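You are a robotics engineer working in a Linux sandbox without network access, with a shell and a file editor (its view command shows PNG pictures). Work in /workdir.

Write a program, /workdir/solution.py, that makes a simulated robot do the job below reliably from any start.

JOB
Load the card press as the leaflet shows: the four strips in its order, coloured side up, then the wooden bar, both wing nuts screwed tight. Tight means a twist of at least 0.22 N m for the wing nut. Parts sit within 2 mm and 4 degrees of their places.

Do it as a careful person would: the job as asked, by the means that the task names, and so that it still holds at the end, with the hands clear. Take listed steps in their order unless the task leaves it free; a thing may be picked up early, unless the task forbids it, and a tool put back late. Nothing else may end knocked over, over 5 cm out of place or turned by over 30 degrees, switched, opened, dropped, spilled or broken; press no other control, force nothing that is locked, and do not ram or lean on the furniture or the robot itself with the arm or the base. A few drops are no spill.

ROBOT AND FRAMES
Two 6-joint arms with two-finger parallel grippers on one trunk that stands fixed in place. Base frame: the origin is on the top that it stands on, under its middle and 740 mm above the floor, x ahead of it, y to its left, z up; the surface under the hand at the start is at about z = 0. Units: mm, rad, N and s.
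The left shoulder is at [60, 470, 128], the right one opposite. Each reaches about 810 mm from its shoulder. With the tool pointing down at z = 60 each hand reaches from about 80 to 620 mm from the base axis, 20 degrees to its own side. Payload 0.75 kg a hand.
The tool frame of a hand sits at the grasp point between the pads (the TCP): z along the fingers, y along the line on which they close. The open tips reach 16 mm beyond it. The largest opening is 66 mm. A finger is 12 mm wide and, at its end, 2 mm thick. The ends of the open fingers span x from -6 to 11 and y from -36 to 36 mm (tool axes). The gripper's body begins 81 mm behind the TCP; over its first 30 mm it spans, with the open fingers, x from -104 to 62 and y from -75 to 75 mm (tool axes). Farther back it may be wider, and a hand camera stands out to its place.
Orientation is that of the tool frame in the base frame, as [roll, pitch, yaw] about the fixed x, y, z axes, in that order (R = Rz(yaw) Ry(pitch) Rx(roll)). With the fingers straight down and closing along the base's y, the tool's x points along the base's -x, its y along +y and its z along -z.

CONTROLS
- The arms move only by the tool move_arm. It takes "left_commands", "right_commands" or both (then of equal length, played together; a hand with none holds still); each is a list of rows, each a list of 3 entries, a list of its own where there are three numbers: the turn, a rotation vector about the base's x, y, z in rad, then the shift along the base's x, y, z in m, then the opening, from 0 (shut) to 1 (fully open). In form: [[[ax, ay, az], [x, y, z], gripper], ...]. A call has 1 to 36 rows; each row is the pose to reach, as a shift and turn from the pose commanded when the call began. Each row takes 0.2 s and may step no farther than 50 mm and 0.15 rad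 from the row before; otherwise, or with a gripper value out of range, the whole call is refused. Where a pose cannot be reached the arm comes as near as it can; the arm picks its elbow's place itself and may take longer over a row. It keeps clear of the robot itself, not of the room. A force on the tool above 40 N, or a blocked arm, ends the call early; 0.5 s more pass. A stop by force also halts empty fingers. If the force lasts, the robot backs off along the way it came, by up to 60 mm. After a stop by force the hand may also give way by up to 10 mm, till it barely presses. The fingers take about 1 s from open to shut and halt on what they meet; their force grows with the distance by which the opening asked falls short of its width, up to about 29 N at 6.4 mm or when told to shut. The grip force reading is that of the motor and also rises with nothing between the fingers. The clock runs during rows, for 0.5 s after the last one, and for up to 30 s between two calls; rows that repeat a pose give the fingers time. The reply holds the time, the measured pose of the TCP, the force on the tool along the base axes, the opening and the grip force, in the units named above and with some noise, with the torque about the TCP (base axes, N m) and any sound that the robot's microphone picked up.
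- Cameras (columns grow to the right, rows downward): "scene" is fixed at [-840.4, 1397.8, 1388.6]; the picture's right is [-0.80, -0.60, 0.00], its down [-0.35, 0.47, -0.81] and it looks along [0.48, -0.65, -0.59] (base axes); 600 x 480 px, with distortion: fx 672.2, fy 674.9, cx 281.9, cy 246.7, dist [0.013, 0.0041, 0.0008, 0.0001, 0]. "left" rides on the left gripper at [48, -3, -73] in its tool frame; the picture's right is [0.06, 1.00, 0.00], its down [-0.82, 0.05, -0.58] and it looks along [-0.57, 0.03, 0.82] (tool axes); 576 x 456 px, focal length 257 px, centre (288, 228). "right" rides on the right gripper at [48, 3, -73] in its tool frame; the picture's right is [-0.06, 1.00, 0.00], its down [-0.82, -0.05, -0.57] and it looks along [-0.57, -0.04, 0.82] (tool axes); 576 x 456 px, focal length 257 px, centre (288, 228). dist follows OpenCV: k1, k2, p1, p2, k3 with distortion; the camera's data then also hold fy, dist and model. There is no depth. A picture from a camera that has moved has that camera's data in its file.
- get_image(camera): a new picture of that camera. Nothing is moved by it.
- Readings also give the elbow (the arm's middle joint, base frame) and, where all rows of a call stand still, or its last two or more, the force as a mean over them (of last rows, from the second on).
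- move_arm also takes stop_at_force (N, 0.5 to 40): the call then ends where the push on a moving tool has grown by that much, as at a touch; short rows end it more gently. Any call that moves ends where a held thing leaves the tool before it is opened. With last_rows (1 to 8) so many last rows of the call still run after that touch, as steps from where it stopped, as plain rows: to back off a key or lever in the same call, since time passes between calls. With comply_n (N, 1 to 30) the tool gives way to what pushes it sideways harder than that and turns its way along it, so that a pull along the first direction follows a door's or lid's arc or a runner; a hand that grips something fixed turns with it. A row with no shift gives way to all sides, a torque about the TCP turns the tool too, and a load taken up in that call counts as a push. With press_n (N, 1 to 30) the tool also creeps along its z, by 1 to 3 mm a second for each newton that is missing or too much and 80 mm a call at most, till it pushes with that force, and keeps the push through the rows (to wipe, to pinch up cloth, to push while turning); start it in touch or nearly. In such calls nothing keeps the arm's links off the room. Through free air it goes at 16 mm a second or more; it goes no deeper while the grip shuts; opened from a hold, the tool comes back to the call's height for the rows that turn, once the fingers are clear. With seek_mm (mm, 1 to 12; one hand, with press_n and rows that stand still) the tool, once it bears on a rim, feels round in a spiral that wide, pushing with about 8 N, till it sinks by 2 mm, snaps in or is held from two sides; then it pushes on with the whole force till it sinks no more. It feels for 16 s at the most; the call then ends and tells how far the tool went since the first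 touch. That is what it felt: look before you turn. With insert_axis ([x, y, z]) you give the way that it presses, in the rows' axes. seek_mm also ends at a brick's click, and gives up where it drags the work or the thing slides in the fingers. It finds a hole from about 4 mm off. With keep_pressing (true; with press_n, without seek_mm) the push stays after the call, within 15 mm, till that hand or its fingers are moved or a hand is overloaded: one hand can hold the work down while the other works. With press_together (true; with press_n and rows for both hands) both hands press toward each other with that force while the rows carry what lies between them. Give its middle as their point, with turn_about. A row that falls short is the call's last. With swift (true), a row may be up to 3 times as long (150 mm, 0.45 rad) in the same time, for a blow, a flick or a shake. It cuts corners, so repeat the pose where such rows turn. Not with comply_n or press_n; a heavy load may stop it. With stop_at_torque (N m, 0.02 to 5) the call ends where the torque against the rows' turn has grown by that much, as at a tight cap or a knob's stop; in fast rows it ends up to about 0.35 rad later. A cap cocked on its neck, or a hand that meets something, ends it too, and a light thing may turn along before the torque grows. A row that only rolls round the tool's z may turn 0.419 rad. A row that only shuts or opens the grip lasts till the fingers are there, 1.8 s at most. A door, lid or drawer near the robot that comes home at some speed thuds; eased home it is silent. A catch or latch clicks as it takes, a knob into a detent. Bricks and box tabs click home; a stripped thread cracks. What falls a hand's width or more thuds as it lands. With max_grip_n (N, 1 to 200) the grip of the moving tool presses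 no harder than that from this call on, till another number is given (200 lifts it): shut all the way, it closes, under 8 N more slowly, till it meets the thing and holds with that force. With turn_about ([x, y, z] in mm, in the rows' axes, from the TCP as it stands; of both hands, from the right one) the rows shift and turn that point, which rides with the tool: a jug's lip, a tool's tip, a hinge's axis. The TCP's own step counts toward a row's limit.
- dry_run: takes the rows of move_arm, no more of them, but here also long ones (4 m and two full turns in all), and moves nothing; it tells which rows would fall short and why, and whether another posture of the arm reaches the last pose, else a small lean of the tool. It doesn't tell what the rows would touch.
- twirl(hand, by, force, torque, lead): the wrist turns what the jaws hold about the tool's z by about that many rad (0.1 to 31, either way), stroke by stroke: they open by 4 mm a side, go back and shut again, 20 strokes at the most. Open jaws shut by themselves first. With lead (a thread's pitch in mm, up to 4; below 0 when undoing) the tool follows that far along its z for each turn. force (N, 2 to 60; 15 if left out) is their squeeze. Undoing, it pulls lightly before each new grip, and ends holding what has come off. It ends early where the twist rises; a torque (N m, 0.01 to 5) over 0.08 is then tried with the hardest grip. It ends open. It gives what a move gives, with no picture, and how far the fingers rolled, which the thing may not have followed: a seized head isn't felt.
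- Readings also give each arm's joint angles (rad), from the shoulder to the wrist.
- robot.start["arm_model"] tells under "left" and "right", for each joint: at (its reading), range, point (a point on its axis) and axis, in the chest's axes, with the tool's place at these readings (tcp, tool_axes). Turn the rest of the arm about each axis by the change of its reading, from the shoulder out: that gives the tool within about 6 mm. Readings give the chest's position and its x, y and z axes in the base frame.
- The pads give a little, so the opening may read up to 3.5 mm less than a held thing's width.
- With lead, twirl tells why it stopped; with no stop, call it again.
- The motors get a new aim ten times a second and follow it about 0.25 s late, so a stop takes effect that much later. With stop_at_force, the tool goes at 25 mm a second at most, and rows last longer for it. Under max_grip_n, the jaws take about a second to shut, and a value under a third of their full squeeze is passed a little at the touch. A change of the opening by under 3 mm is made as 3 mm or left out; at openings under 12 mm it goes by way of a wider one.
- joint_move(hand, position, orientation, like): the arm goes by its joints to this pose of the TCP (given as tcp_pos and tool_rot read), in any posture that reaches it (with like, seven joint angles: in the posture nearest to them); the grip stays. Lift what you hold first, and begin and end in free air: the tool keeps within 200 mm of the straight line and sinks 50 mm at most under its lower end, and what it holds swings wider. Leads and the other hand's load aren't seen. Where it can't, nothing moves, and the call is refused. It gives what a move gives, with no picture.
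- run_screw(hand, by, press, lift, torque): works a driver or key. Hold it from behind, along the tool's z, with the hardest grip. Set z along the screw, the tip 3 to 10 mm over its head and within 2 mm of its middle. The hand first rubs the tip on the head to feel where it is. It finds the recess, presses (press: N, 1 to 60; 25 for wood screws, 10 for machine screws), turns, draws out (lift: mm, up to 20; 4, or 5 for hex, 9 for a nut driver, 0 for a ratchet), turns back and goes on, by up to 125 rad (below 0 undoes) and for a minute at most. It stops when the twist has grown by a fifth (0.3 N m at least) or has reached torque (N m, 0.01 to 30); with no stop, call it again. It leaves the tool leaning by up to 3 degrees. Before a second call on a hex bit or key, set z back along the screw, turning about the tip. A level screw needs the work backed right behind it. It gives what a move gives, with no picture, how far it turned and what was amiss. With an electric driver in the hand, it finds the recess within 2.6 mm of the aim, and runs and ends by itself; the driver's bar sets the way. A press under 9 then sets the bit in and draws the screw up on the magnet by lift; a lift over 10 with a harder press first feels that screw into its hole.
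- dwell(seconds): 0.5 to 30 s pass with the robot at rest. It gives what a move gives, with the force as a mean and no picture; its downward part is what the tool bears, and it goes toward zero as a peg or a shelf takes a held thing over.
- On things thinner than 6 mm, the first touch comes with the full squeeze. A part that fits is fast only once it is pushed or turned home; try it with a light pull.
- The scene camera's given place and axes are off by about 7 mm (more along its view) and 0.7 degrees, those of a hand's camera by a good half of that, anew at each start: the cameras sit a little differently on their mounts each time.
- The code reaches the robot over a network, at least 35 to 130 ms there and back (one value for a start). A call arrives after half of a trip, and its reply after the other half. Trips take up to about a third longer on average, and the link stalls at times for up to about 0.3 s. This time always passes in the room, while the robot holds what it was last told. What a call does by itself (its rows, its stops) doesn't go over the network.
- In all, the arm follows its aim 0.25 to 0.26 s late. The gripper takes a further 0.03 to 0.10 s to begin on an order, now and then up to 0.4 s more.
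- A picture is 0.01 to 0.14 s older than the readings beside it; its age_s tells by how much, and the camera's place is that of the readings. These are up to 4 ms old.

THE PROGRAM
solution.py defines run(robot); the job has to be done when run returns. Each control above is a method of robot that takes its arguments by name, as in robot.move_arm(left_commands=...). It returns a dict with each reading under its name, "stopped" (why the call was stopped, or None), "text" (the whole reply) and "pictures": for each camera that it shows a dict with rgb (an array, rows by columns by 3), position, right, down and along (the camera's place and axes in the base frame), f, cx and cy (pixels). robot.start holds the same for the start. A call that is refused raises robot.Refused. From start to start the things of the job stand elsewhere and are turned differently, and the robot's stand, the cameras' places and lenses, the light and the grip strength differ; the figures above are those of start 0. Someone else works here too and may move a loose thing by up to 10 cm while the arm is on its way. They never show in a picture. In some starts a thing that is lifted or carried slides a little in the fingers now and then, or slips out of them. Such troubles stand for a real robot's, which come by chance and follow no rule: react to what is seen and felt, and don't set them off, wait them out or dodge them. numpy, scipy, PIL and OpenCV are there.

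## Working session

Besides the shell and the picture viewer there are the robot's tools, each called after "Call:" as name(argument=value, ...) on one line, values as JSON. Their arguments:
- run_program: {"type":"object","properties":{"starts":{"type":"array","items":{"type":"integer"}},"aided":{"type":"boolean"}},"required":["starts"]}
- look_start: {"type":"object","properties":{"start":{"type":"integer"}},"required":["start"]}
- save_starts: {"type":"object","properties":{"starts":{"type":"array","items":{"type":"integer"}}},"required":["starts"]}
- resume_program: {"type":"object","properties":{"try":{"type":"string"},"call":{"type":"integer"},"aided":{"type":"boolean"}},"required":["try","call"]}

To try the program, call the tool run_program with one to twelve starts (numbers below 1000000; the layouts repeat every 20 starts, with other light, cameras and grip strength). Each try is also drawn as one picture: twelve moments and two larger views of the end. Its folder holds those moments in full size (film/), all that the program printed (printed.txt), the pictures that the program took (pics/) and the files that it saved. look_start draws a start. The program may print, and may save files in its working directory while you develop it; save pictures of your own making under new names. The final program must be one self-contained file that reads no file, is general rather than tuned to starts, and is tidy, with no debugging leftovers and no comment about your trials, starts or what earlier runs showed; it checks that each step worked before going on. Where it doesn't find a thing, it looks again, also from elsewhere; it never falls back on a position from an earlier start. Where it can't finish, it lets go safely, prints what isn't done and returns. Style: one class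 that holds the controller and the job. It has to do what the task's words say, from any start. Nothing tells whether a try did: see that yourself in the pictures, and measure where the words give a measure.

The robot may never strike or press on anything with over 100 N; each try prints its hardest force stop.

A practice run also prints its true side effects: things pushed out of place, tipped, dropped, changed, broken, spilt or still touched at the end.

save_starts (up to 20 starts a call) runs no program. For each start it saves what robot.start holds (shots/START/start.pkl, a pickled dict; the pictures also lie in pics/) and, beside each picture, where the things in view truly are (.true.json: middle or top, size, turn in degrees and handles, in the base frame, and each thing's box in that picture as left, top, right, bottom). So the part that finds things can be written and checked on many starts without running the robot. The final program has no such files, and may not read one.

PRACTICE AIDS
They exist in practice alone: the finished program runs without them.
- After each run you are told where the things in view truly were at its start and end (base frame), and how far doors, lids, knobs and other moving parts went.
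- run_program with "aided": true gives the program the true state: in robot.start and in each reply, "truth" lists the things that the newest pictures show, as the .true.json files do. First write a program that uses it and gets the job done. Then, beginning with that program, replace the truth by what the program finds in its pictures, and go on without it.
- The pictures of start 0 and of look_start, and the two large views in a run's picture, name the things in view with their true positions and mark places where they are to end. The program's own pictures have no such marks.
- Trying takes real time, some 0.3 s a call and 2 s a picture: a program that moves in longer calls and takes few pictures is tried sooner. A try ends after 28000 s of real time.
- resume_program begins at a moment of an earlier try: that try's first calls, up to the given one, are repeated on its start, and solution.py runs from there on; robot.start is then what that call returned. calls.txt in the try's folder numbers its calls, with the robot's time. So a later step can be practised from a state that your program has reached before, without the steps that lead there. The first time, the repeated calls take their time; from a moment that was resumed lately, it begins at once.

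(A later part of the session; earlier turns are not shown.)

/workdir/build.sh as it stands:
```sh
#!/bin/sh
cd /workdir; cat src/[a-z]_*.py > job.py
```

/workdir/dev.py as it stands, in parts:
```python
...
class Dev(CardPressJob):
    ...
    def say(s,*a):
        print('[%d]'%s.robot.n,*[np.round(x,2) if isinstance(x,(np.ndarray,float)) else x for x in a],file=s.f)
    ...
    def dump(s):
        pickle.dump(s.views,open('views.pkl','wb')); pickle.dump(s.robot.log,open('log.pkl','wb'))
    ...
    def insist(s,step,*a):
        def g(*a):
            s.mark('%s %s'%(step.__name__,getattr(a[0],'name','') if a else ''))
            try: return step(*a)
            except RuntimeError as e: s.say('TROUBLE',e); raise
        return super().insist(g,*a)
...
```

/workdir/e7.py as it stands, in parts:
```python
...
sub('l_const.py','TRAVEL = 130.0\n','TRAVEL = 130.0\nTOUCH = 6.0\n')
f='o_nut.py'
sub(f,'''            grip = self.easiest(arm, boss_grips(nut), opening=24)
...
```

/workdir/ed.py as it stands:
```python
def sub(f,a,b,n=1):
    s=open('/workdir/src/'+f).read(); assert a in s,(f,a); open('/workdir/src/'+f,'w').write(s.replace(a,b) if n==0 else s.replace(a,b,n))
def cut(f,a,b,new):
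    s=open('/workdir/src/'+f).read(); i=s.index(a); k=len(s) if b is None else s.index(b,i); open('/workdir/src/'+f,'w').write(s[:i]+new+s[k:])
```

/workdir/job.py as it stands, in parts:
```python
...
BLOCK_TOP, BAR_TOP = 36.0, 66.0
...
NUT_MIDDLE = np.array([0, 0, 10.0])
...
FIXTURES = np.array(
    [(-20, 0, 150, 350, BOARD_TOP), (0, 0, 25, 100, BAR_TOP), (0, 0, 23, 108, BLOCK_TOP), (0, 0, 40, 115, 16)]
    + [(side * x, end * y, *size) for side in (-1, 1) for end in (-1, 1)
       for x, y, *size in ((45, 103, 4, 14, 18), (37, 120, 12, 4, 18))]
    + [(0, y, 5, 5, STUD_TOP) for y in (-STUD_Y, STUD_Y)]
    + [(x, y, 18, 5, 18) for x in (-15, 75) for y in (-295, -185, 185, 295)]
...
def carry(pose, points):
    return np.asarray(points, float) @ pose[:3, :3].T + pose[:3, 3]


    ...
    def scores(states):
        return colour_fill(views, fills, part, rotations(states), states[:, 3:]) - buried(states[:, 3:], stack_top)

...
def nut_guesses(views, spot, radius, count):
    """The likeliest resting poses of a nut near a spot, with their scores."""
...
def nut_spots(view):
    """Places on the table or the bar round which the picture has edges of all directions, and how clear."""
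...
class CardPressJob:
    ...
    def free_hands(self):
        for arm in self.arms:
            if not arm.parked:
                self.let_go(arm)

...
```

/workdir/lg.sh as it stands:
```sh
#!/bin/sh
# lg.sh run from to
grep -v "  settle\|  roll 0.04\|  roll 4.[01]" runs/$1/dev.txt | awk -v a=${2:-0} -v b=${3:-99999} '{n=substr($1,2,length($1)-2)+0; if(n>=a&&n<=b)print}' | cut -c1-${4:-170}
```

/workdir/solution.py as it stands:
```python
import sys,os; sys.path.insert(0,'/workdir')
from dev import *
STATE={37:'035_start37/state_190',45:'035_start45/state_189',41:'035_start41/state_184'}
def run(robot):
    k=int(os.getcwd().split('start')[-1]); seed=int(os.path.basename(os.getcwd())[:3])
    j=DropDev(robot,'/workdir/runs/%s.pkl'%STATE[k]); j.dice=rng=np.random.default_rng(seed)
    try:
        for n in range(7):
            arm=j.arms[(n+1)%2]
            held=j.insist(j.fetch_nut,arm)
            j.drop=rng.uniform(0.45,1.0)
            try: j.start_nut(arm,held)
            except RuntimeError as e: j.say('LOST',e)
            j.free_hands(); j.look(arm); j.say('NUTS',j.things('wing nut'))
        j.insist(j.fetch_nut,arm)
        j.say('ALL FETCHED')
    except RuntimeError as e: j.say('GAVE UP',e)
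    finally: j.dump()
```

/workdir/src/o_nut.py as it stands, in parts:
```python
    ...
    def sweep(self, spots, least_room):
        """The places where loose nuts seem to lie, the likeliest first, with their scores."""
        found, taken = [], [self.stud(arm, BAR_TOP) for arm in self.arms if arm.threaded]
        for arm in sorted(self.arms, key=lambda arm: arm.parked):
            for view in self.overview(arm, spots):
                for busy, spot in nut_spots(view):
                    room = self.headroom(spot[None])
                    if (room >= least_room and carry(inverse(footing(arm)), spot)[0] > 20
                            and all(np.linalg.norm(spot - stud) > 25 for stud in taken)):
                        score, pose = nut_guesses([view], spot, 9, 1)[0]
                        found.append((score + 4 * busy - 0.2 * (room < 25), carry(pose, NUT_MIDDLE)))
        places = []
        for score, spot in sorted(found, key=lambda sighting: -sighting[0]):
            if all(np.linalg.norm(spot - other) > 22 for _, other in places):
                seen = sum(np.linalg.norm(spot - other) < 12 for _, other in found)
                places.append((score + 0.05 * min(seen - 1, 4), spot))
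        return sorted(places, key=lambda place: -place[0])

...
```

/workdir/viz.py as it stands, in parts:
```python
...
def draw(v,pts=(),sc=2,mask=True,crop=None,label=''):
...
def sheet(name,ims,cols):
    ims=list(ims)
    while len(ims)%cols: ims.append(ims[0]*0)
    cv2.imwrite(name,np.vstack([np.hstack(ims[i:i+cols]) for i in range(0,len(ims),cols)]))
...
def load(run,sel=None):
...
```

```bash
cd /workdir; grep -v "settle\|boss\|mark\|recheck\|plan " runs/036_start37/dev.txt | cut -c1-230
```

```text
[210] sightings ['1.14 [ -89. -342.]', '1.11 [-140. -254.]', '0.33 [-168.  356.]', '0.29 [-314.  -48.]', '0.25 [  -8. -132.]']
[217]  fit_nut 0.73 [ -88.5 -342.8   16.7] yaw -43 tilt 86 roll -19 span 45 truth [ -89. -343.   16.] yaw 45 tilt 90 z [2.0, 29.0]
[229] pinch right miss [-0.  -0.3 -0.3] [ 0.1 -0.1 -0.1] F [-0.3 -1.4  1.2] open 9.0 13.8 
[236] set_down miss [-0.2  0.1  1. ] [ 0.2 -0.   0. ] F [-0.2  1.4 -0.5] open 8.6 14.1 
[247]  fit_nut 0.62 [-116.5  -72.2   18. ] yaw 93 tilt 0 roll 80 span -96 truth [-117.  -72.   18.] yaw 84 tilt 0 z [8.0, 28.0]
[260] pinch right miss [ 0.5 -0.6 -0.3] [-0.2 -0.2 -0. ] F [-1.3 -2.  -0.3] open 14.8 30.1 
[262] TEXT ['heard: thud']
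[262] DROPPED at 0.55 [-32.48 -75.02 124.32]
[262] LOST forced drop
[265] NUTS [(array([-140., -255.,   16.]), -84.0, 90, [2.0, 29.0]), (array([-48., -51.,  16.]), 116.0, 90, [2.0, 29.0])]
[273]  fit_nut 0.10 [-121.3  -80.1   16. ] yaw -91 tilt 132 roll -2 span -0 truth [-48. -51.  16.] yaw 116 tilt 90 z [2.0, 29.0]
[292] sightings ['1.18 [-140. -255.]', '0.80 [-48. -50.]', '0.33 [-168.  356.]', '0.28 [-315.  -48.]', '0.26 [  -8. -130.]']
[299]  fit_nut 0.81 [-139.7 -255.    16.3] yaw -175 tilt 88 roll 19 span -84 truth [-140. -255.   16.] yaw -84 tilt 90 z [2.0, 29.0]
[311] pinch right miss [0.5 0.4 0. ] [0.1 0.  0.2] F [ 0.5  0.4 -0.2] open 8.6 20.8 
[316] set_down miss [-0.5 -0.1  0.9] [ 0.1 -0.   0.1] F [-0.2  1.2 -0.1] open 8.6 20.9 
[329]  fit_nut 0.54 [-142.6 -106.5   18.1] yaw -101 tilt 1 roll 32 span -160 truth [-143. -107.   18.] yaw -160 tilt 0 z [8.0, 28.0]
[343] pinch left miss [-0.2 -0.5 -0.8] [ 0.1 -0.1 -0.2] F [0.  0.8 0.6] open 14.8 30.6 
[345] DROPPED at 0.67 [-22.1   25.45 118.35]
[345] LOST forced drop
[348] NUTS [(array([-86.,  12.,  18.]), -178.0, 180, [8.0, 28.0]), (array([-48., -51.,  16.]), 116.0, 90, [2.0, 29.0])]
[357]  fit_nut 0.09 [-138.9 -101.7   18.1] yaw -175 tilt 1 roll -56 span -141 truth [-48. -51.  16.] yaw 116 tilt 90 z [2.0, 29.0]
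[376] sightings ['0.99 [-87.  12.]', '0.80 [-48. -52.]', '0.33 [-168.  354.]', '0.29 [ -4. 144.]', '0.27 [-313.  -48.]', '0.26 [  -8. -132.]']
[383]  fit_nut 0.65 [-85.7  11.4  18.8] yaw -51 tilt 174 roll 36 span -177 truth [-86.  12.  18.] yaw -178 tilt 180 z [8.0, 28.0]
[396] pinch left miss [ 0.7 -0.8  0.4] [-0.2 -0.1  0.1] F [ 0.4 -1.8  0.2] open 14.4 16.4 
[401] set_down miss [-0.7 -0.5 -2. ] [-0.2  0.  -0.1] F [-1.1 -0.4 -0.2] open 14.4 15.9 
[412]  fit_nut 0.77 [-148.1  -37.3   14.6] yaw 30 tilt 119 roll -0 span 120 truth [-148.  -37.   14.] yaw 120 tilt 120 z [2.0, 26.0]
[425] pinch left miss [ 0.8 -0.6  1.4] [-0.2 -0.1 -0. ] F [ 0.2 -0.8  0. ] open 8.6 19.8 
[432] set_down miss [-0.4 -1.3  0.9] [-0.1 -0.2 -0.1] F [-0.7 -2.3 -0.8] open 8.6 19.5 
[444]  fit_nut 0.56 [-113.7  -70.3   18.3] yaw 121 tilt 2 roll 42 span -107 truth [-114.  -70.   18.] yaw 73 tilt 0 z [8.0, 28.0]
[456] pinch right miss [ 0.1 -0.4 -0.3] [-0.   0.1 -0. ] F [-0.1 -2.1  0. ] open 14.8 30.3 
[458] DROPPED at 0.94 [ -2.36 -79.46 124.7 ]
[458] LOST forced drop
[461] NUTS [(array([-14., -76.,  76.]), -173.0, 0, [66.0, 86.0]), (array([-48., -51.,  16.]), 116.0, 90, [2.0, 29.0])]
[469]  fit_nut 0.09 [-118.6  -64.5   18.4] yaw -31 tilt 104 roll -23 span 65 truth [-48. -51.  16.] yaw 116 tilt 90 z [2.0, 29.0]
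[488] sightings ['0.71 [-48. -51.]', '0.33 [-168.  357.]']
[496]  fit_nut 0.71 [-48.2 -50.9  16.8] yaw 25 tilt 90 roll -21 span 115 truth [-48. -51.  16.] yaw 116 tilt 90 z [2.0, 29.0]
[511] pinch left miss [ 0.2 -1.6  1.2] [-0.3 -0.   0. ] F [ 0.3 -2.   0.2] open 8.6 21.2 
[517] set_down miss [ 0.7 -0.8  5.5] [-0.4 -0.1  0.1] F [-0.2  0.2  1.2] open 8.6 21.5 
[529]  fit_nut 0.77 [-109.6    4.3   16.6] yaw 24 tilt 88 roll -21 span 113 truth [-109.    4.   16.] yaw 115 tilt 90 z [2.0, 29.0]
[539] pinch left miss [0.9 0.1 0.5] [ 0.1 -0.1 -0.1] F [ 0.7 -0.8  0.2] open 10.1 13.2 
[544] set_down miss [ 0.3 -0.5 -0.3] [-0.1 -0.4 -0.1] F [-0.2  1.2  1.3] open 9.7 17.5 
[555]  fit_nut 0.60 [-113.2    1.1   18.3] yaw -129 tilt 2 roll -52 span 90 truth [-113.    1.   18.] yaw 89 tilt 0 z [8.0, 28.0]
[569] pinch left miss [ 0.3 -0.7  0. ] [ 0.1 -0.  -0.1] F [ 1.  -0.9 -0.5] open 14.8 29.5 
[571] DROPPED at 0.67 [-21.61  58.13 121.24]
[571] LOST forced drop
[574] NUTS [(array([-10., -55.,  76.]), 90.0, 0, [66.0, 86.0]), (array([-79.,  60.,  14.]), -95.0, 120, [2.0, 26.0])]
[583]  fit_nut 0.09 [-116.    -1.9   14.4] yaw -50 tilt 122 roll 0 span 40 truth [-79.  60.  14.] yaw -95 tilt 120 z [2.0, 26.0]
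[601] sightings ['0.91 [-80.  60.]', '0.32 [-170.  355.]', '0.29 [-308.  -49.]', '0.27 [ -12. -132.]']
[609]  fit_nut 0.78 [-79.9  59.7  15.4] yaw 174 tilt 121 roll -4 span -94 truth [-79.  60.  14.] yaw -95 tilt 120 z [2.0, 26.0]
[620] pinch left miss [-0.1 -0.2  0.5] [ 0.   0.2 -0. ] F [0.1 1.  0.2] open 8.6 20.9 
[627] set_down miss [-0.2 -0.3  1. ] [-0.1  0.2  0.1] F [-1.5  2.   2.2] open 8.6 20.9 
[638]  fit_nut 0.50 [-141.1 -279.5   18.3] yaw -169 tilt 2 roll 58 span 159 truth [-141. -280.   18.] yaw -21 tilt 0 z [8.0, 28.0]
[648] pinch right miss [-0.3  0.1 -0.3] [-0.   0.2  0.1] F [-0.1 -1.   0. ] open 14.8 30.0 
[650] DROPPED at 0.83 [-10.85 -86.53 131.01]
[650] LOST forced drop
[652] NUTS [(array([-10., -55.,  76.]), 90.0, 0, [66.0, 86.0]), (array([ -57., -142.,   14.]), 17.0, 120, [2.0, 26.0])]
[660]  fit_nut 0.10 [-139.9 -286.7   18. ] yaw -142 tilt 177 roll 10 span 118 truth [ -57. -142.   14.] yaw 17 tilt 120 z [2.0, 26.0]
[679] sightings ['1.00 [ -58. -142.]', '0.33 [-168.  354.]', '0.30 [ -4. 147.]', '0.28 [-306.  -51.]']
[687]  fit_nut 0.76 [ -56.8 -143.    15.5] yaw -74 tilt 120 roll -5 span 19 truth [ -57. -142.   14.] yaw 17 tilt 120 z [2.0, 26.0]
[701] pinch right miss [-0.1 -0.4 -0.4] [-0.2  0.2 -0. ] F [0.6 0.3 0.9] open 8.6 17.6 
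[708] set_down miss [-0.  -0.6  0.7] [0.1 0.  0. ] F [-0.3 -2.3  0.5] open 8.6 17.6 
[719]  fit_nut 0.59 [-114.2   -3.8   18.3] yaw 126 tilt 1 roll 79 span 114 truth [-114.   -4.   18.] yaw 115 tilt 0 z [8.0, 28.0]
[730] pinch left miss [-0.1 -0.8  0.2] [0.  0.  0.1] F [ 0.2 -1.7  0.1] open 14.8 30.2 
[732] DROPPED at 0.73 [-15.78  63.54 117.67]
[732] LOST forced drop
[735] NUTS [(array([-10., -55.,  76.]), 90.0, 0, [66.0, 86.0]), (array([-64.,  71.,  18.]), -47.0, 0, [8.0, 28.0])]
[744]  fit_nut 0.09 [-120.7    0.7   15.9] yaw -90 tilt 90 roll 1 span -0 truth [-64.  71.  18.] yaw -47 tilt 0 z [8.0, 28.0]
[763] sightings ['0.82 [-66.  70.]', '0.34 [-168.  357.]', '0.30 [-305.  -52.]', '0.24 [ -12. -134.]']
[771]  fit_nut 0.65 [-63.6  70.8  18.2] yaw -54 tilt 1 roll -83 span 133 truth [-64.  71.  18.] yaw -47 tilt 0 z [8.0, 28.0]
[784] pinch left miss [-0.3  0.7  0.4] [ 0.2  0.1 -0. ] F [-0.8  2.1 -1. ] open 14.8 16.9 
[790] set_down miss [-0.8  1.2 -2.6] [ 0.1 -0.   0.1] F [-1.3  0.6 -0.6] open 14.8 17.2 
[802]  fit_nut 0.61 [-140.7  -31.8   18.5] yaw -134 tilt 3 roll -66 span -110 truth [-141.  -32.   18.] yaw -110 tilt 0 z [8.0, 28.0]
[816] pinch right miss [-0.8  0.2 -1. ] [ 0.2  0.1 -0.2] F [0.5 2.1 0.7] open 14.8 30.5 
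[818] TEXT ['heard: thud']
[818] DROPPED at 0.74 [-18.88 -71.38 124.58]
[818] LOST forced drop
[821] NUTS [(array([-10., -55.,  76.]), 90.0, 0, [66.0, 86.0]), (array([ -87., -101.,   14.]), -160.0, 120, [2.0, 26.0])]
[829]  fit_nut 0.08 [-143.6  -30.2   14.5] yaw 172 tilt 119 roll -1 span -98 truth [ -87. -101.   14.] yaw -160 tilt 120 z [2.0, 26.0]
[848] sightings ['1.06 [ -88. -101.]', '0.34 [-167.  356.]', '0.24 [ -20. -134.]']
[855]  fit_nut 0.73 [ -87.  -101.    14.8] yaw -69 tilt 120 roll 2 span 20 truth [ -87. -101.   14.] yaw -160 tilt 120 z [2.0, 26.0]
[869] pinch right miss [-0.3  1.   0.2] [-0. -0.  0.] F [ 0.6  1.1 -0.5] open 9.7 17.7 
[876] set_down miss [-0.4  0.   0.2] [ 0.  -0.1 -0. ] F [-0.3  2.  -0.8] open 9.7 16.5 
[887]  fit_nut 0.60 [-115.2  -69.3   18.1] yaw 123 tilt 1 roll 48 span -99 truth [-115.  -69.   18.] yaw -99 tilt 0 z [8.0, 28.0]
[902] pinch right miss [ 0.1 -0.6  1.5] [-0.2  0.  -0. ] F [-1.2 -1.1  0.1] open 14.8 30.3 
[902] ALL FETCHED
```

```bash
cd /workdir; cat h4.py; ls runs/036_start37/pics | head -5; ls runs/036_start37/pics | wc -l; grep -l "views.pkl" *.py; sed -n 1,30p h11.py
```

```text
from viz import *
ims=[]
for a in sys.argv[1:]:
    run,ns=a.split(':'); ns=[int(n) for n in ns.split(',')]
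    for v in load(run,lambda v:v.n in ns): ims.append(draw(v,[],1,False,label='%s %d %s'%(run[-2:],v.n,v.kind[-1])))
sheet('v/a.png',ims,3)
227_left.json
227_left.png
231_left.json
231_left.png
233_left.json
280
dev.py
h3.py
h5.py
k10.py
k4.py
k5.py
k6.py
k7.py
t4.py
viz.py
vv.py
from viz import *
V=load('029_start35',lambda v:133<v.n<=144 and v.kind[-1]=='<genexpr>'); p=SimpleNamespace(colour='wood',size=BAR); pose=frame(place=(-92,221,17))
for v in V:
    print(v.n,'%.2f'%face_likeness(v,pose,p),board_colour(v),board_colour(v,pose[:3,3]),fit_slab([v],p,pose,spread(1,1),170)[1])
    for h in (21,26): print('   ',[g[:3,3].round().tolist() for g in slab_guesses(v,p,h)])
print(fit_slab(V,p,pose,spread(5,5),170))
```

```bash
cd /workdir; cat viz.py; cat > k15.py <<'E'
from viz import *
import job
def headroom(p):
    fb=np.abs(p[None,None]-FIXTURES[1:,:3]*[1,1,0])-FIXTURES[1:,2:]
    return np.linalg.norm(np.maximum(fb,0),axis=2).min()
run=sys.argv[1]; a,b=int(sys.argv[2]),int(sys.argv[3])
found=[]
for v in load(run,lambda v:a<=v.n<=b and 'sweep' in v.kind):
    for busy,spot in nut_spots(v):
        room=headroom(spot)
        if abs(spot[0])<140 and abs(spot[1])<340:
            score,pose=nut_guesses([v],spot,9,1)[0]
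            found.append((score+4*busy-0.2*(room<25),carry(pose,NUT_MIDDLE),room,score,busy))
places=[]
for s,spot,room,sc,busy in sorted(found,key=lambda x:-x[0]):
    if all(np.linalg.norm(spot-o[1])>22 for o in places):
        seen=sum(np.linalg.norm(spot-o[1])<12 for o in found)
        places.append((s+.05*min(seen-1,4),spot,room,sc,busy,seen))
for p in sorted(places,key=lambda p:-p[0])[:9]: print('%.2f'%p[0],p[1].round(),'room %.0f score %.2f busy %.3f seen %d'%p[2:])
E
for x in "036_start37 470 488" "036_start37 584 601" "036_start37 745 763" "035_start39 212 230" "035_start39 517 534"; do echo $x; python3 k15.py $x; done
```

```text
from job import *
import pickle,sys
np.set_printoptions(suppress=True,linewidth=200,precision=2)
def prep(v):
    v.fingers=finger_mask(v); v.tones=np.log(cv2.GaussianBlur(v.rgb.astype(np.float32),(0,0),0.6)+40); return v
def draw(v,pts=(),sc=2,mask=True,crop=None,label=''):
    im=cv2.resize(v.rgb[...,::-1],None,fx=sc,fy=sc,interpolation=cv2.INTER_CUBIC)
    if mask:
        c,_=cv2.findContours(cv2.resize(v.fingers,None,fx=sc,fy=sc,interpolation=0),cv2.RETR_LIST,cv2.CHAIN_APPROX_SIMPLE); cv2.drawContours(im,c,-1,(255,128,0),1)
    for k,P in enumerate(pts):
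        for u in (project(v,P).reshape(-1,2)+.5)*sc-.5:
            if abs(u).max()<5000: cv2.circle(im,tuple(int(round(x*16)) for x in u),16,[(0,255,0),(0,255,255),(255,0,255),(255,255,0)][k%4],-1,cv2.LINE_AA,4)
    if crop is not None:
        x,y,w,h=[int(c*sc) for c in crop]; im=cv2.copyMakeBorder(im,2000,2000,2000,2000,0)[2000+np.clip(y,-2000,1900):,2000+np.clip(x,-2000,1900):][:h,:w].copy()
    cv2.putText(im,label or str(getattr(v,'n','')),(4,16),0,0.55,(0,255,0),2)
    return im
def sheet(name,ims,cols):
    ims=list(ims)
    while len(ims)%cols: ims.append(ims[0]*0)
    cv2.imwrite(name,np.vstack([np.hstack(ims[i:i+cols]) for i in range(0,len(ims),cols)]))
def fmt(T): return str(T[:3,3].round(2))+str(np.degrees(offset(np.eye(4),T)[:3]).round(2))

def nutfmt(T):
    ax=T[:3,2]; up=T[:3,:3].T@Z
    return '%s yaw %.0f tilt %.0f roll %.0f span %.0f'%(carry(T,NUT_MIDDLE).round(1),np.degrees(np.arctan2(ax[1],ax[0])),np.degrees(np.arccos(ax[2])),np.degrees(np.arctan(up[0]/(up[1]+1e-9))),np.degrees(np.arctan2(T[1,0],T[0,0])))
def nutdraw(v,T,sc=4,w=100,label=''):
    c=project(v,carry(T,NUT_MIDDLE)); return draw(v,[nut_silhouette(v,T,nut_solids(),3)[0]],sc,False,(c[0]-w/2,c[1]-w/2,w,w),label)

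def load(run,sel=None):
    import glob,os
    d=glob.glob('/workdir/runs/%s'%run)[0]
    V=pickle.load(open(d+'/views.pkl','rb'))
    F=sorted([f for f in glob.glob(d+'/pics/*.png') if not os.path.basename(f).startswith('000')],key=lambda f:int(os.path.basename(f).split('_')[0]))
    N=[l[0] for l in pickle.load(open(d+'/log.pkl','rb')) if l[1]=='get_image']
    F=dict(zip(N[::-1],F[::-1]))
    P=[np.array(t['centre'])*[1,1,0] for w in V for t in w.truth or [] if t['name']=='card press'][:1]
    V=[v for v in V if sel is None or sel(v)]
    for v in V:
        v.rgb=cv2.imread(F[v.n])[...,::-1].copy(); prep(v); v.P=P[0] if P else None
    return V
036_start37 470 488
0.71 [-48. -51.  16.] room 10 score 0.54 busy 0.079 seen 2
0.69 [-14. -77.  76.] room 0 score 0.57 busy 0.068 seen 2
0.62 [ 20. -96.  27.] room 0 score 0.42 busy 0.099 seen 1
0.55 [ -32. -115.   26.] room 0 score 0.40 busy 0.074 seen 2
0.50 [-26. -66.  36.] room 0 score 0.37 busy 0.083 seen 1
0.50 [ 19. 109.  36.] room 0 score 0.45 busy 0.062 seen 1
0.49 [  39. -116.   26.] room 0 score 0.41 busy 0.069 seen 1
0.47 [-34. 107.  27.] room 0 score 0.41 busy 0.067 seen 1
0.36 [  -5. -178.   19.] room 1 score 0.37 busy 0.048 seen 1
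036_start37 584 601
0.91 [-80.  60.  14.] room 34 score 0.50 busy 0.078 seen 3
0.71 [-12. -54.  76.] room 5 score 0.59 busy 0.067 seen 2
0.70 [  20. -116.   36.] room 0 score 0.42 busy 0.107 seen 2
0.67 [ 27. 112.  29.] room 0 score 0.52 busy 0.062 seen 3
0.55 [-23. -41.  26.] room 0 score 0.40 busy 0.087 seen 1
0.52 [ -26. -108.   26.] room 0 score 0.40 busy 0.080 seen 1
0.47 [-34. 106.  29.] room 0 score 0.41 busy 0.063 seen 1
0.37 [ -26. -191.   23.] room 0 score 0.36 busy 0.051 seen 1
0.34 [  64. -186.   28.] room 1 score 0.35 busy 0.048 seen 1
036_start37 745 763
0.82 [-66.  70.  16.] room 23 score 0.48 busy 0.109 seen 3
0.74 [ -8. -59.  76.] room 5 score 0.63 busy 0.066 seen 2
0.68 [ 29. 112.  29.] room 0 score 0.48 busy 0.061 seen 4
0.64 [ 18. -98.  37.] room 0 score 0.43 busy 0.104 seen 1
0.61 [  32. -110.   24.] room 0 score 0.43 busy 0.070 seen 3
0.57 [ -34. -108.   27.] room 0 score 0.40 busy 0.079 seen 2
0.56 [-27. -40.  32.] room 0 score 0.41 busy 0.089 seen 1
0.46 [-34. 106.  27.] room 0 score 0.40 busy 0.065 seen 1
0.36 [  -5. -178.   19.] room 1 score 0.37 busy 0.049 seen 1
035_start39 212 230
1.25 [-96.   6.  16.] room 58 score 0.72 busy 0.107 seen 3
0.62 [ 30. 112.  29.] room 0 score 0.45 busy 0.065 seen 3
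0.49 [ -32. -114.   26.] room 0 score 0.40 busy 0.073 seen 1
0.48 [  22. -114.   26.] room 0 score 0.42 busy 0.054 seen 2
0.48 [-33. 107.  27.] room 0 score 0.40 busy 0.070 seen 1
0.37 [-23. 292.  18.] room 1 score 0.33 busy 0.049 seen 2
0.35 [ -3. 182.  19.] room 3 score 0.30 busy 0.052 seen 2
0.33 [  64. -186.   28.] room 1 score 0.34 busy 0.049 seen 1
0.32 [  -8. -194.   29.] room 0 score 0.33 busy 0.048 seen 1
035_start39 517 534
1.27 [-124.   -9.   16.] room 87 score 0.72 busy 0.124 seen 2
0.78 [  2. -81.  86.] room 0 score 0.68 busy 0.076 seen 1
0.78 [  28. -110.   27.] room 0 score 0.56 busy 0.079 seen 3
0.65 [ 30. 110.  27.] room 0 score 0.49 busy 0.066 seen 3
0.51 [-34. 106.  27.] room 0 score 0.42 busy 0.073 seen 1
0.48 [ -44. -113.   26.] room 0 score 0.40 busy 0.070 seen 1
0.47 [ -10. -128.   19.] room 13 score 0.42 busy 0.064 seen 1
0.36 [-26. 184.  28.] room 0 score 0.38 busy 0.046 seen 1
0.36 [  66. -190.   26.] room 0 score 0.36 busy 0.051 seen 1
```

```bash
cd /workdir; python3 - <<'E'
from ed import *
sub('o_nut.py','''                    room = self.headroom(spot[None])
''','''                    on_bar = spot[2] > BAR_TOP
                    room = np.inf if on_bar else self.headroom(spot[None])
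''')
sub('o_nut.py','score + 4 * busy - 0.2 * (room < 25), carry','score + 4 * busy - 0.2 * (room < 25) + 0.4 * on_bar, carry')
sub('o_nut.py','''"""The places where loose nuts seem to lie, the likeliest first, with their scores."""''','''"""The places where loose nuts seem to lie, the best scores first; one on the bar is in the way
        and ranks higher."""''')
E
./build.sh; ls runs/036_start37/*.pkl; tail -3 runs/036_start37/calls.txt | cut -c1-200; cat > d6.py <<'E'
import sys,os; sys.path.insert(0,'/workdir')
from dev import *
def run(robot):
    j=Dev(robot,'/workdir/runs/'+open('/workdir/resume.txt').read().strip()+'.pkl')
    try:
        j.free_hands()
        for arm in (j.right,j.left): j.insist(j.fasten,arm)
        j.say('ALL FASTENED')
    except RuntimeError as e: j.say('GAVE UP',e)
    finally: j.dump()
E
cp d6.py solution.py; echo 036_start37/state_461 > resume.txt
```

```text
runs/036_start37/log.pkl
runs/036_start37/state_190.pkl
runs/036_start37/state_260.pkl
runs/036_start37/state_265.pkl
runs/036_start37/state_343.pkl
runs/036_start37/state_348.pkl
runs/036_start37/state_456.pkl
runs/036_start37/state_461.pkl
runs/036_start37/state_569.pkl
runs/036_start37/state_574.pkl
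runs/036_start37/state_648.pkl
runs/036_start37/state_652.pkl
runs/036_start37/state_730.pkl
runs/036_start37/state_735.pkl
runs/036_start37/state_816.pkl
runs/036_start37/state_821.pkl
runs/036_start37/views.pkl
900 1938.1 s move_arm
901 1941.3 s move_arm
902 1942.8 s move_arm
```

Call:
resume_program(try="036_start37", call=461, aided=true)

```text
start 37: the program ran to its end; ended at 1790 s after 326 calls; force stops 0; side effects: none; picture: runs/037_start37/film.png
truly, at the start (base frame, mm): card strip middle [324.0, -145.0, 20.0], turned -90.0 degrees; card strip middle [414.0, 335.0, 20.0], turned -90.0 degrees; card strip middle [324.0, 335.0, 20.0], turned -90.0 degrees; card strip middle [414.0, -145.0, 20.0], turned -90.0 degrees; press bar middle [140.0, 250.0, 15.0], turned 180.0 degrees; wing nut middle [199.0, -163.0, 16.0], turned -84.0 degrees; wing nut middle [249.0, -250.0, 16.0], turned 45.0 degrees; card press middle [339.0, 95.0, 43.0], turned -90.0 degrees; press board middle [319.0, 95.0, 9.0], turned -90.0 degrees; leaflet middle [595.0, 96.0, 133.0], turned -91.0 degrees
truly, at the end (base frame, mm): card strip middle [338.0, 95.0, 37.0], turned -90.0 degrees; card strip middle [339.0, 95.0, 40.0], turned -90.0 degrees; card strip middle [338.0, 96.0, 43.0], turned -90.0 degrees; card strip middle [339.0, 96.0, 46.0], turned -90.0 degrees; press bar middle [339.0, 97.0, 57.0], turned 90.0 degrees; wing nut middle [339.0, 16.0, 76.0], turned 64.0 degrees; wing nut middle [339.0, 176.0, 76.0], turned 179.0 degrees; card press middle [339.0, 96.0, 43.0], turned -90.0 degrees; press board middle [319.0, 95.0, 9.0], turned -90.0 degrees; leaflet middle [595.0, 96.0, 133.0], turned -91.0 degrees
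Trying again: the wing nut is not where it was seen
```

```bash
cd /workdir; d=$(ls runs | tail -1); echo $d; grep -v "settle\|mark\|recheck\|plan \|roll" runs/$d/dev.txt | cut -c1-200
```

```text
037_start37
[493] sightings ['1.26 [-14. -76.]', '0.71 [-49. -52.]', '0.33 [-170.  356.]', '0.29 [-306.  -51.]']
[505] TROUBLE the wing nut is not where it was seen
[532] pinch left miss [-0.3 -0.  -0.9] [ 0.   0.1 -0.1] F [ 0.8 -1.7  0.5] open 15.1 18.4 
[539] set_down miss [-0.2  1.5 -2.5] [ 0.5  0.2 -0.1] F [ 1.1  0.5 -0.9] open 15.1 18.6 
[564] pinch right miss [ 0.3 -0.9 -0.4] [-0.1 -0.   0.3] F [-0.2 -0.5 -0.6] open 14.8 29.8 
[564]   boss 14.8 at [-139.1  -33.4   25.3] F [-0.2 -0.5 -0.6]
[565]   boss 14.8 at [-139.2  -35.1  118.8] F [-1.   0.  -2.4]
[567]   boss 14.8 at [ -0.7 -77.5 109. ] F [ 2.   4.9 -0.1]
[569]  feel 1.4 miss [-0.6 -0.9 -3.4] [-0.  -0.2 -0.2] F [-1.9 -4.2 -0.9] open 14.8 30.1 
[571]   boss 14.8 at [ -0.6 -80.5  90.4] F [-0.2  2.3 -9.7]
[573] started [  0.43 -80.55  72.05] F [2.9 5.5 0.2]
[633] TEXT ['stopped in row 21 (right hand): the torque grew by the amount asked; the commanded pose is now the measured one']
[680] pinch left miss [ 0.4 -0.5 -0.2] [-0.1  0.1  0.2] F [ 0.1 -0.5 -0.4] open 9.4 14.1 
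[687] set_down miss [-0.3 -0.8  0. ] [-0.1  0.1 -0.2] F [ 1.1 -0.8 -0.3] open 9.0 13.1 
[708] pinch left miss [0.2 0.9 0.1] [ 0.3  0.2 -0. ] F [ 0.3  0.2 -1.1] open 14.8 29.8 
[708]   boss 14.8 at [-114.3    3.2   25.9] F [ 0.3  0.2 -1.1]
[709]   boss 14.8 at [-115.5    5.3  123.2] F [-0.2  0.1 -2.3]
[711]   boss 14.8 at [ -1.9  75.8 113.4] F [ 0.3 -0.3  1.3]
[715]  feel 1.4 miss [ 0.2  0.4 -0. ] [-0.5 -0.6 -0. ] F [-2.6  2.9  7.3] open 14.8 30.1 
[717]   boss 14.8 at [ 0.4 79.6 91.1] F [  2.   -4.2 -13.2]
[719] started [ 0.74 78.65 72.06] F [ 1.3 -1.4 -0.3]
[772] TEXT ['stopped in row 16 (left hand): the torque grew by the amount asked; the commanded pose is now the measured one']
[787] ALL FASTENED
```

```bash
cd /workdir; ./lg.sh 037_start37 493 540 200; python3 - <<'E'
from viz import *
V=load('037_start37',lambda v:495<=v.n<=526)
print([(v.n,v.kind[-1]) for v in V])
sheet('v/a.png',[draw(v,[],1,False,label='%d %s'%(v.n,v.kind[-1])) for v in V if v.kind[-1]!='nut_on_stud'],3)
E
```

```text
[493] sightings ['1.26 [-14. -76.]', '0.71 [-49. -52.]', '0.33 [-170.  356.]', '0.29 [-306.  -51.]']
[501]  fit_nut 0.49 [-14.  -76.2  76.4] yaw -159 tilt 3 roll 77 span -171 truth [-14. -76.  76.] yaw -173 tilt 0 z [66.0, 86.0]
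[503] plan [-140.  -35.    8.] 285.0 2.6s
[505]  recheck 0.67 [-0.6 -0.8  8.4]
[505] TROUBLE the wing nut is not where it was seen
[506] mark fasten right t= 1079.8
[511]  on_stud 0.23 [  2.4 -78.   70. ] [  1.6 -78.3  80. ] yaw -159 tilt 5 roll 85 span 15 truth [-14. -76.  76.] yaw -173 tilt 0 z [66.0, 86.0]
[519]  fit_nut 0.53 [-14.4 -75.3  78.8] yaw -171 tilt 8 roll -88 span -169 truth [-14. -76.  76.] yaw -173 tilt 0 z [66.0, 86.0]
[521] plan [-140.  -35.    8.] 270.0 2.5s
[523]  recheck 0.62 [ 0.9 -1.  -0.9]
[532] pinch left miss [-0.3 -0.  -0.9] [ 0.   0.1 -0.1] F [ 0.8 -1.7  0.5] open 15.1 18.4 
[539] set_down miss [-0.2  1.5 -2.5] [ 0.5  0.2 -0.1] F [ 1.1  0.5 -0.9] open 15.1 18.6 
[(499, 'close_views'), (501, 'close_views'), (505, 'pinch'), (509, 'nut_on_stud'), (511, 'nut_on_stud'), (517, 'close_views'), (519, 'close_views'), (523, 'pinch')]
```

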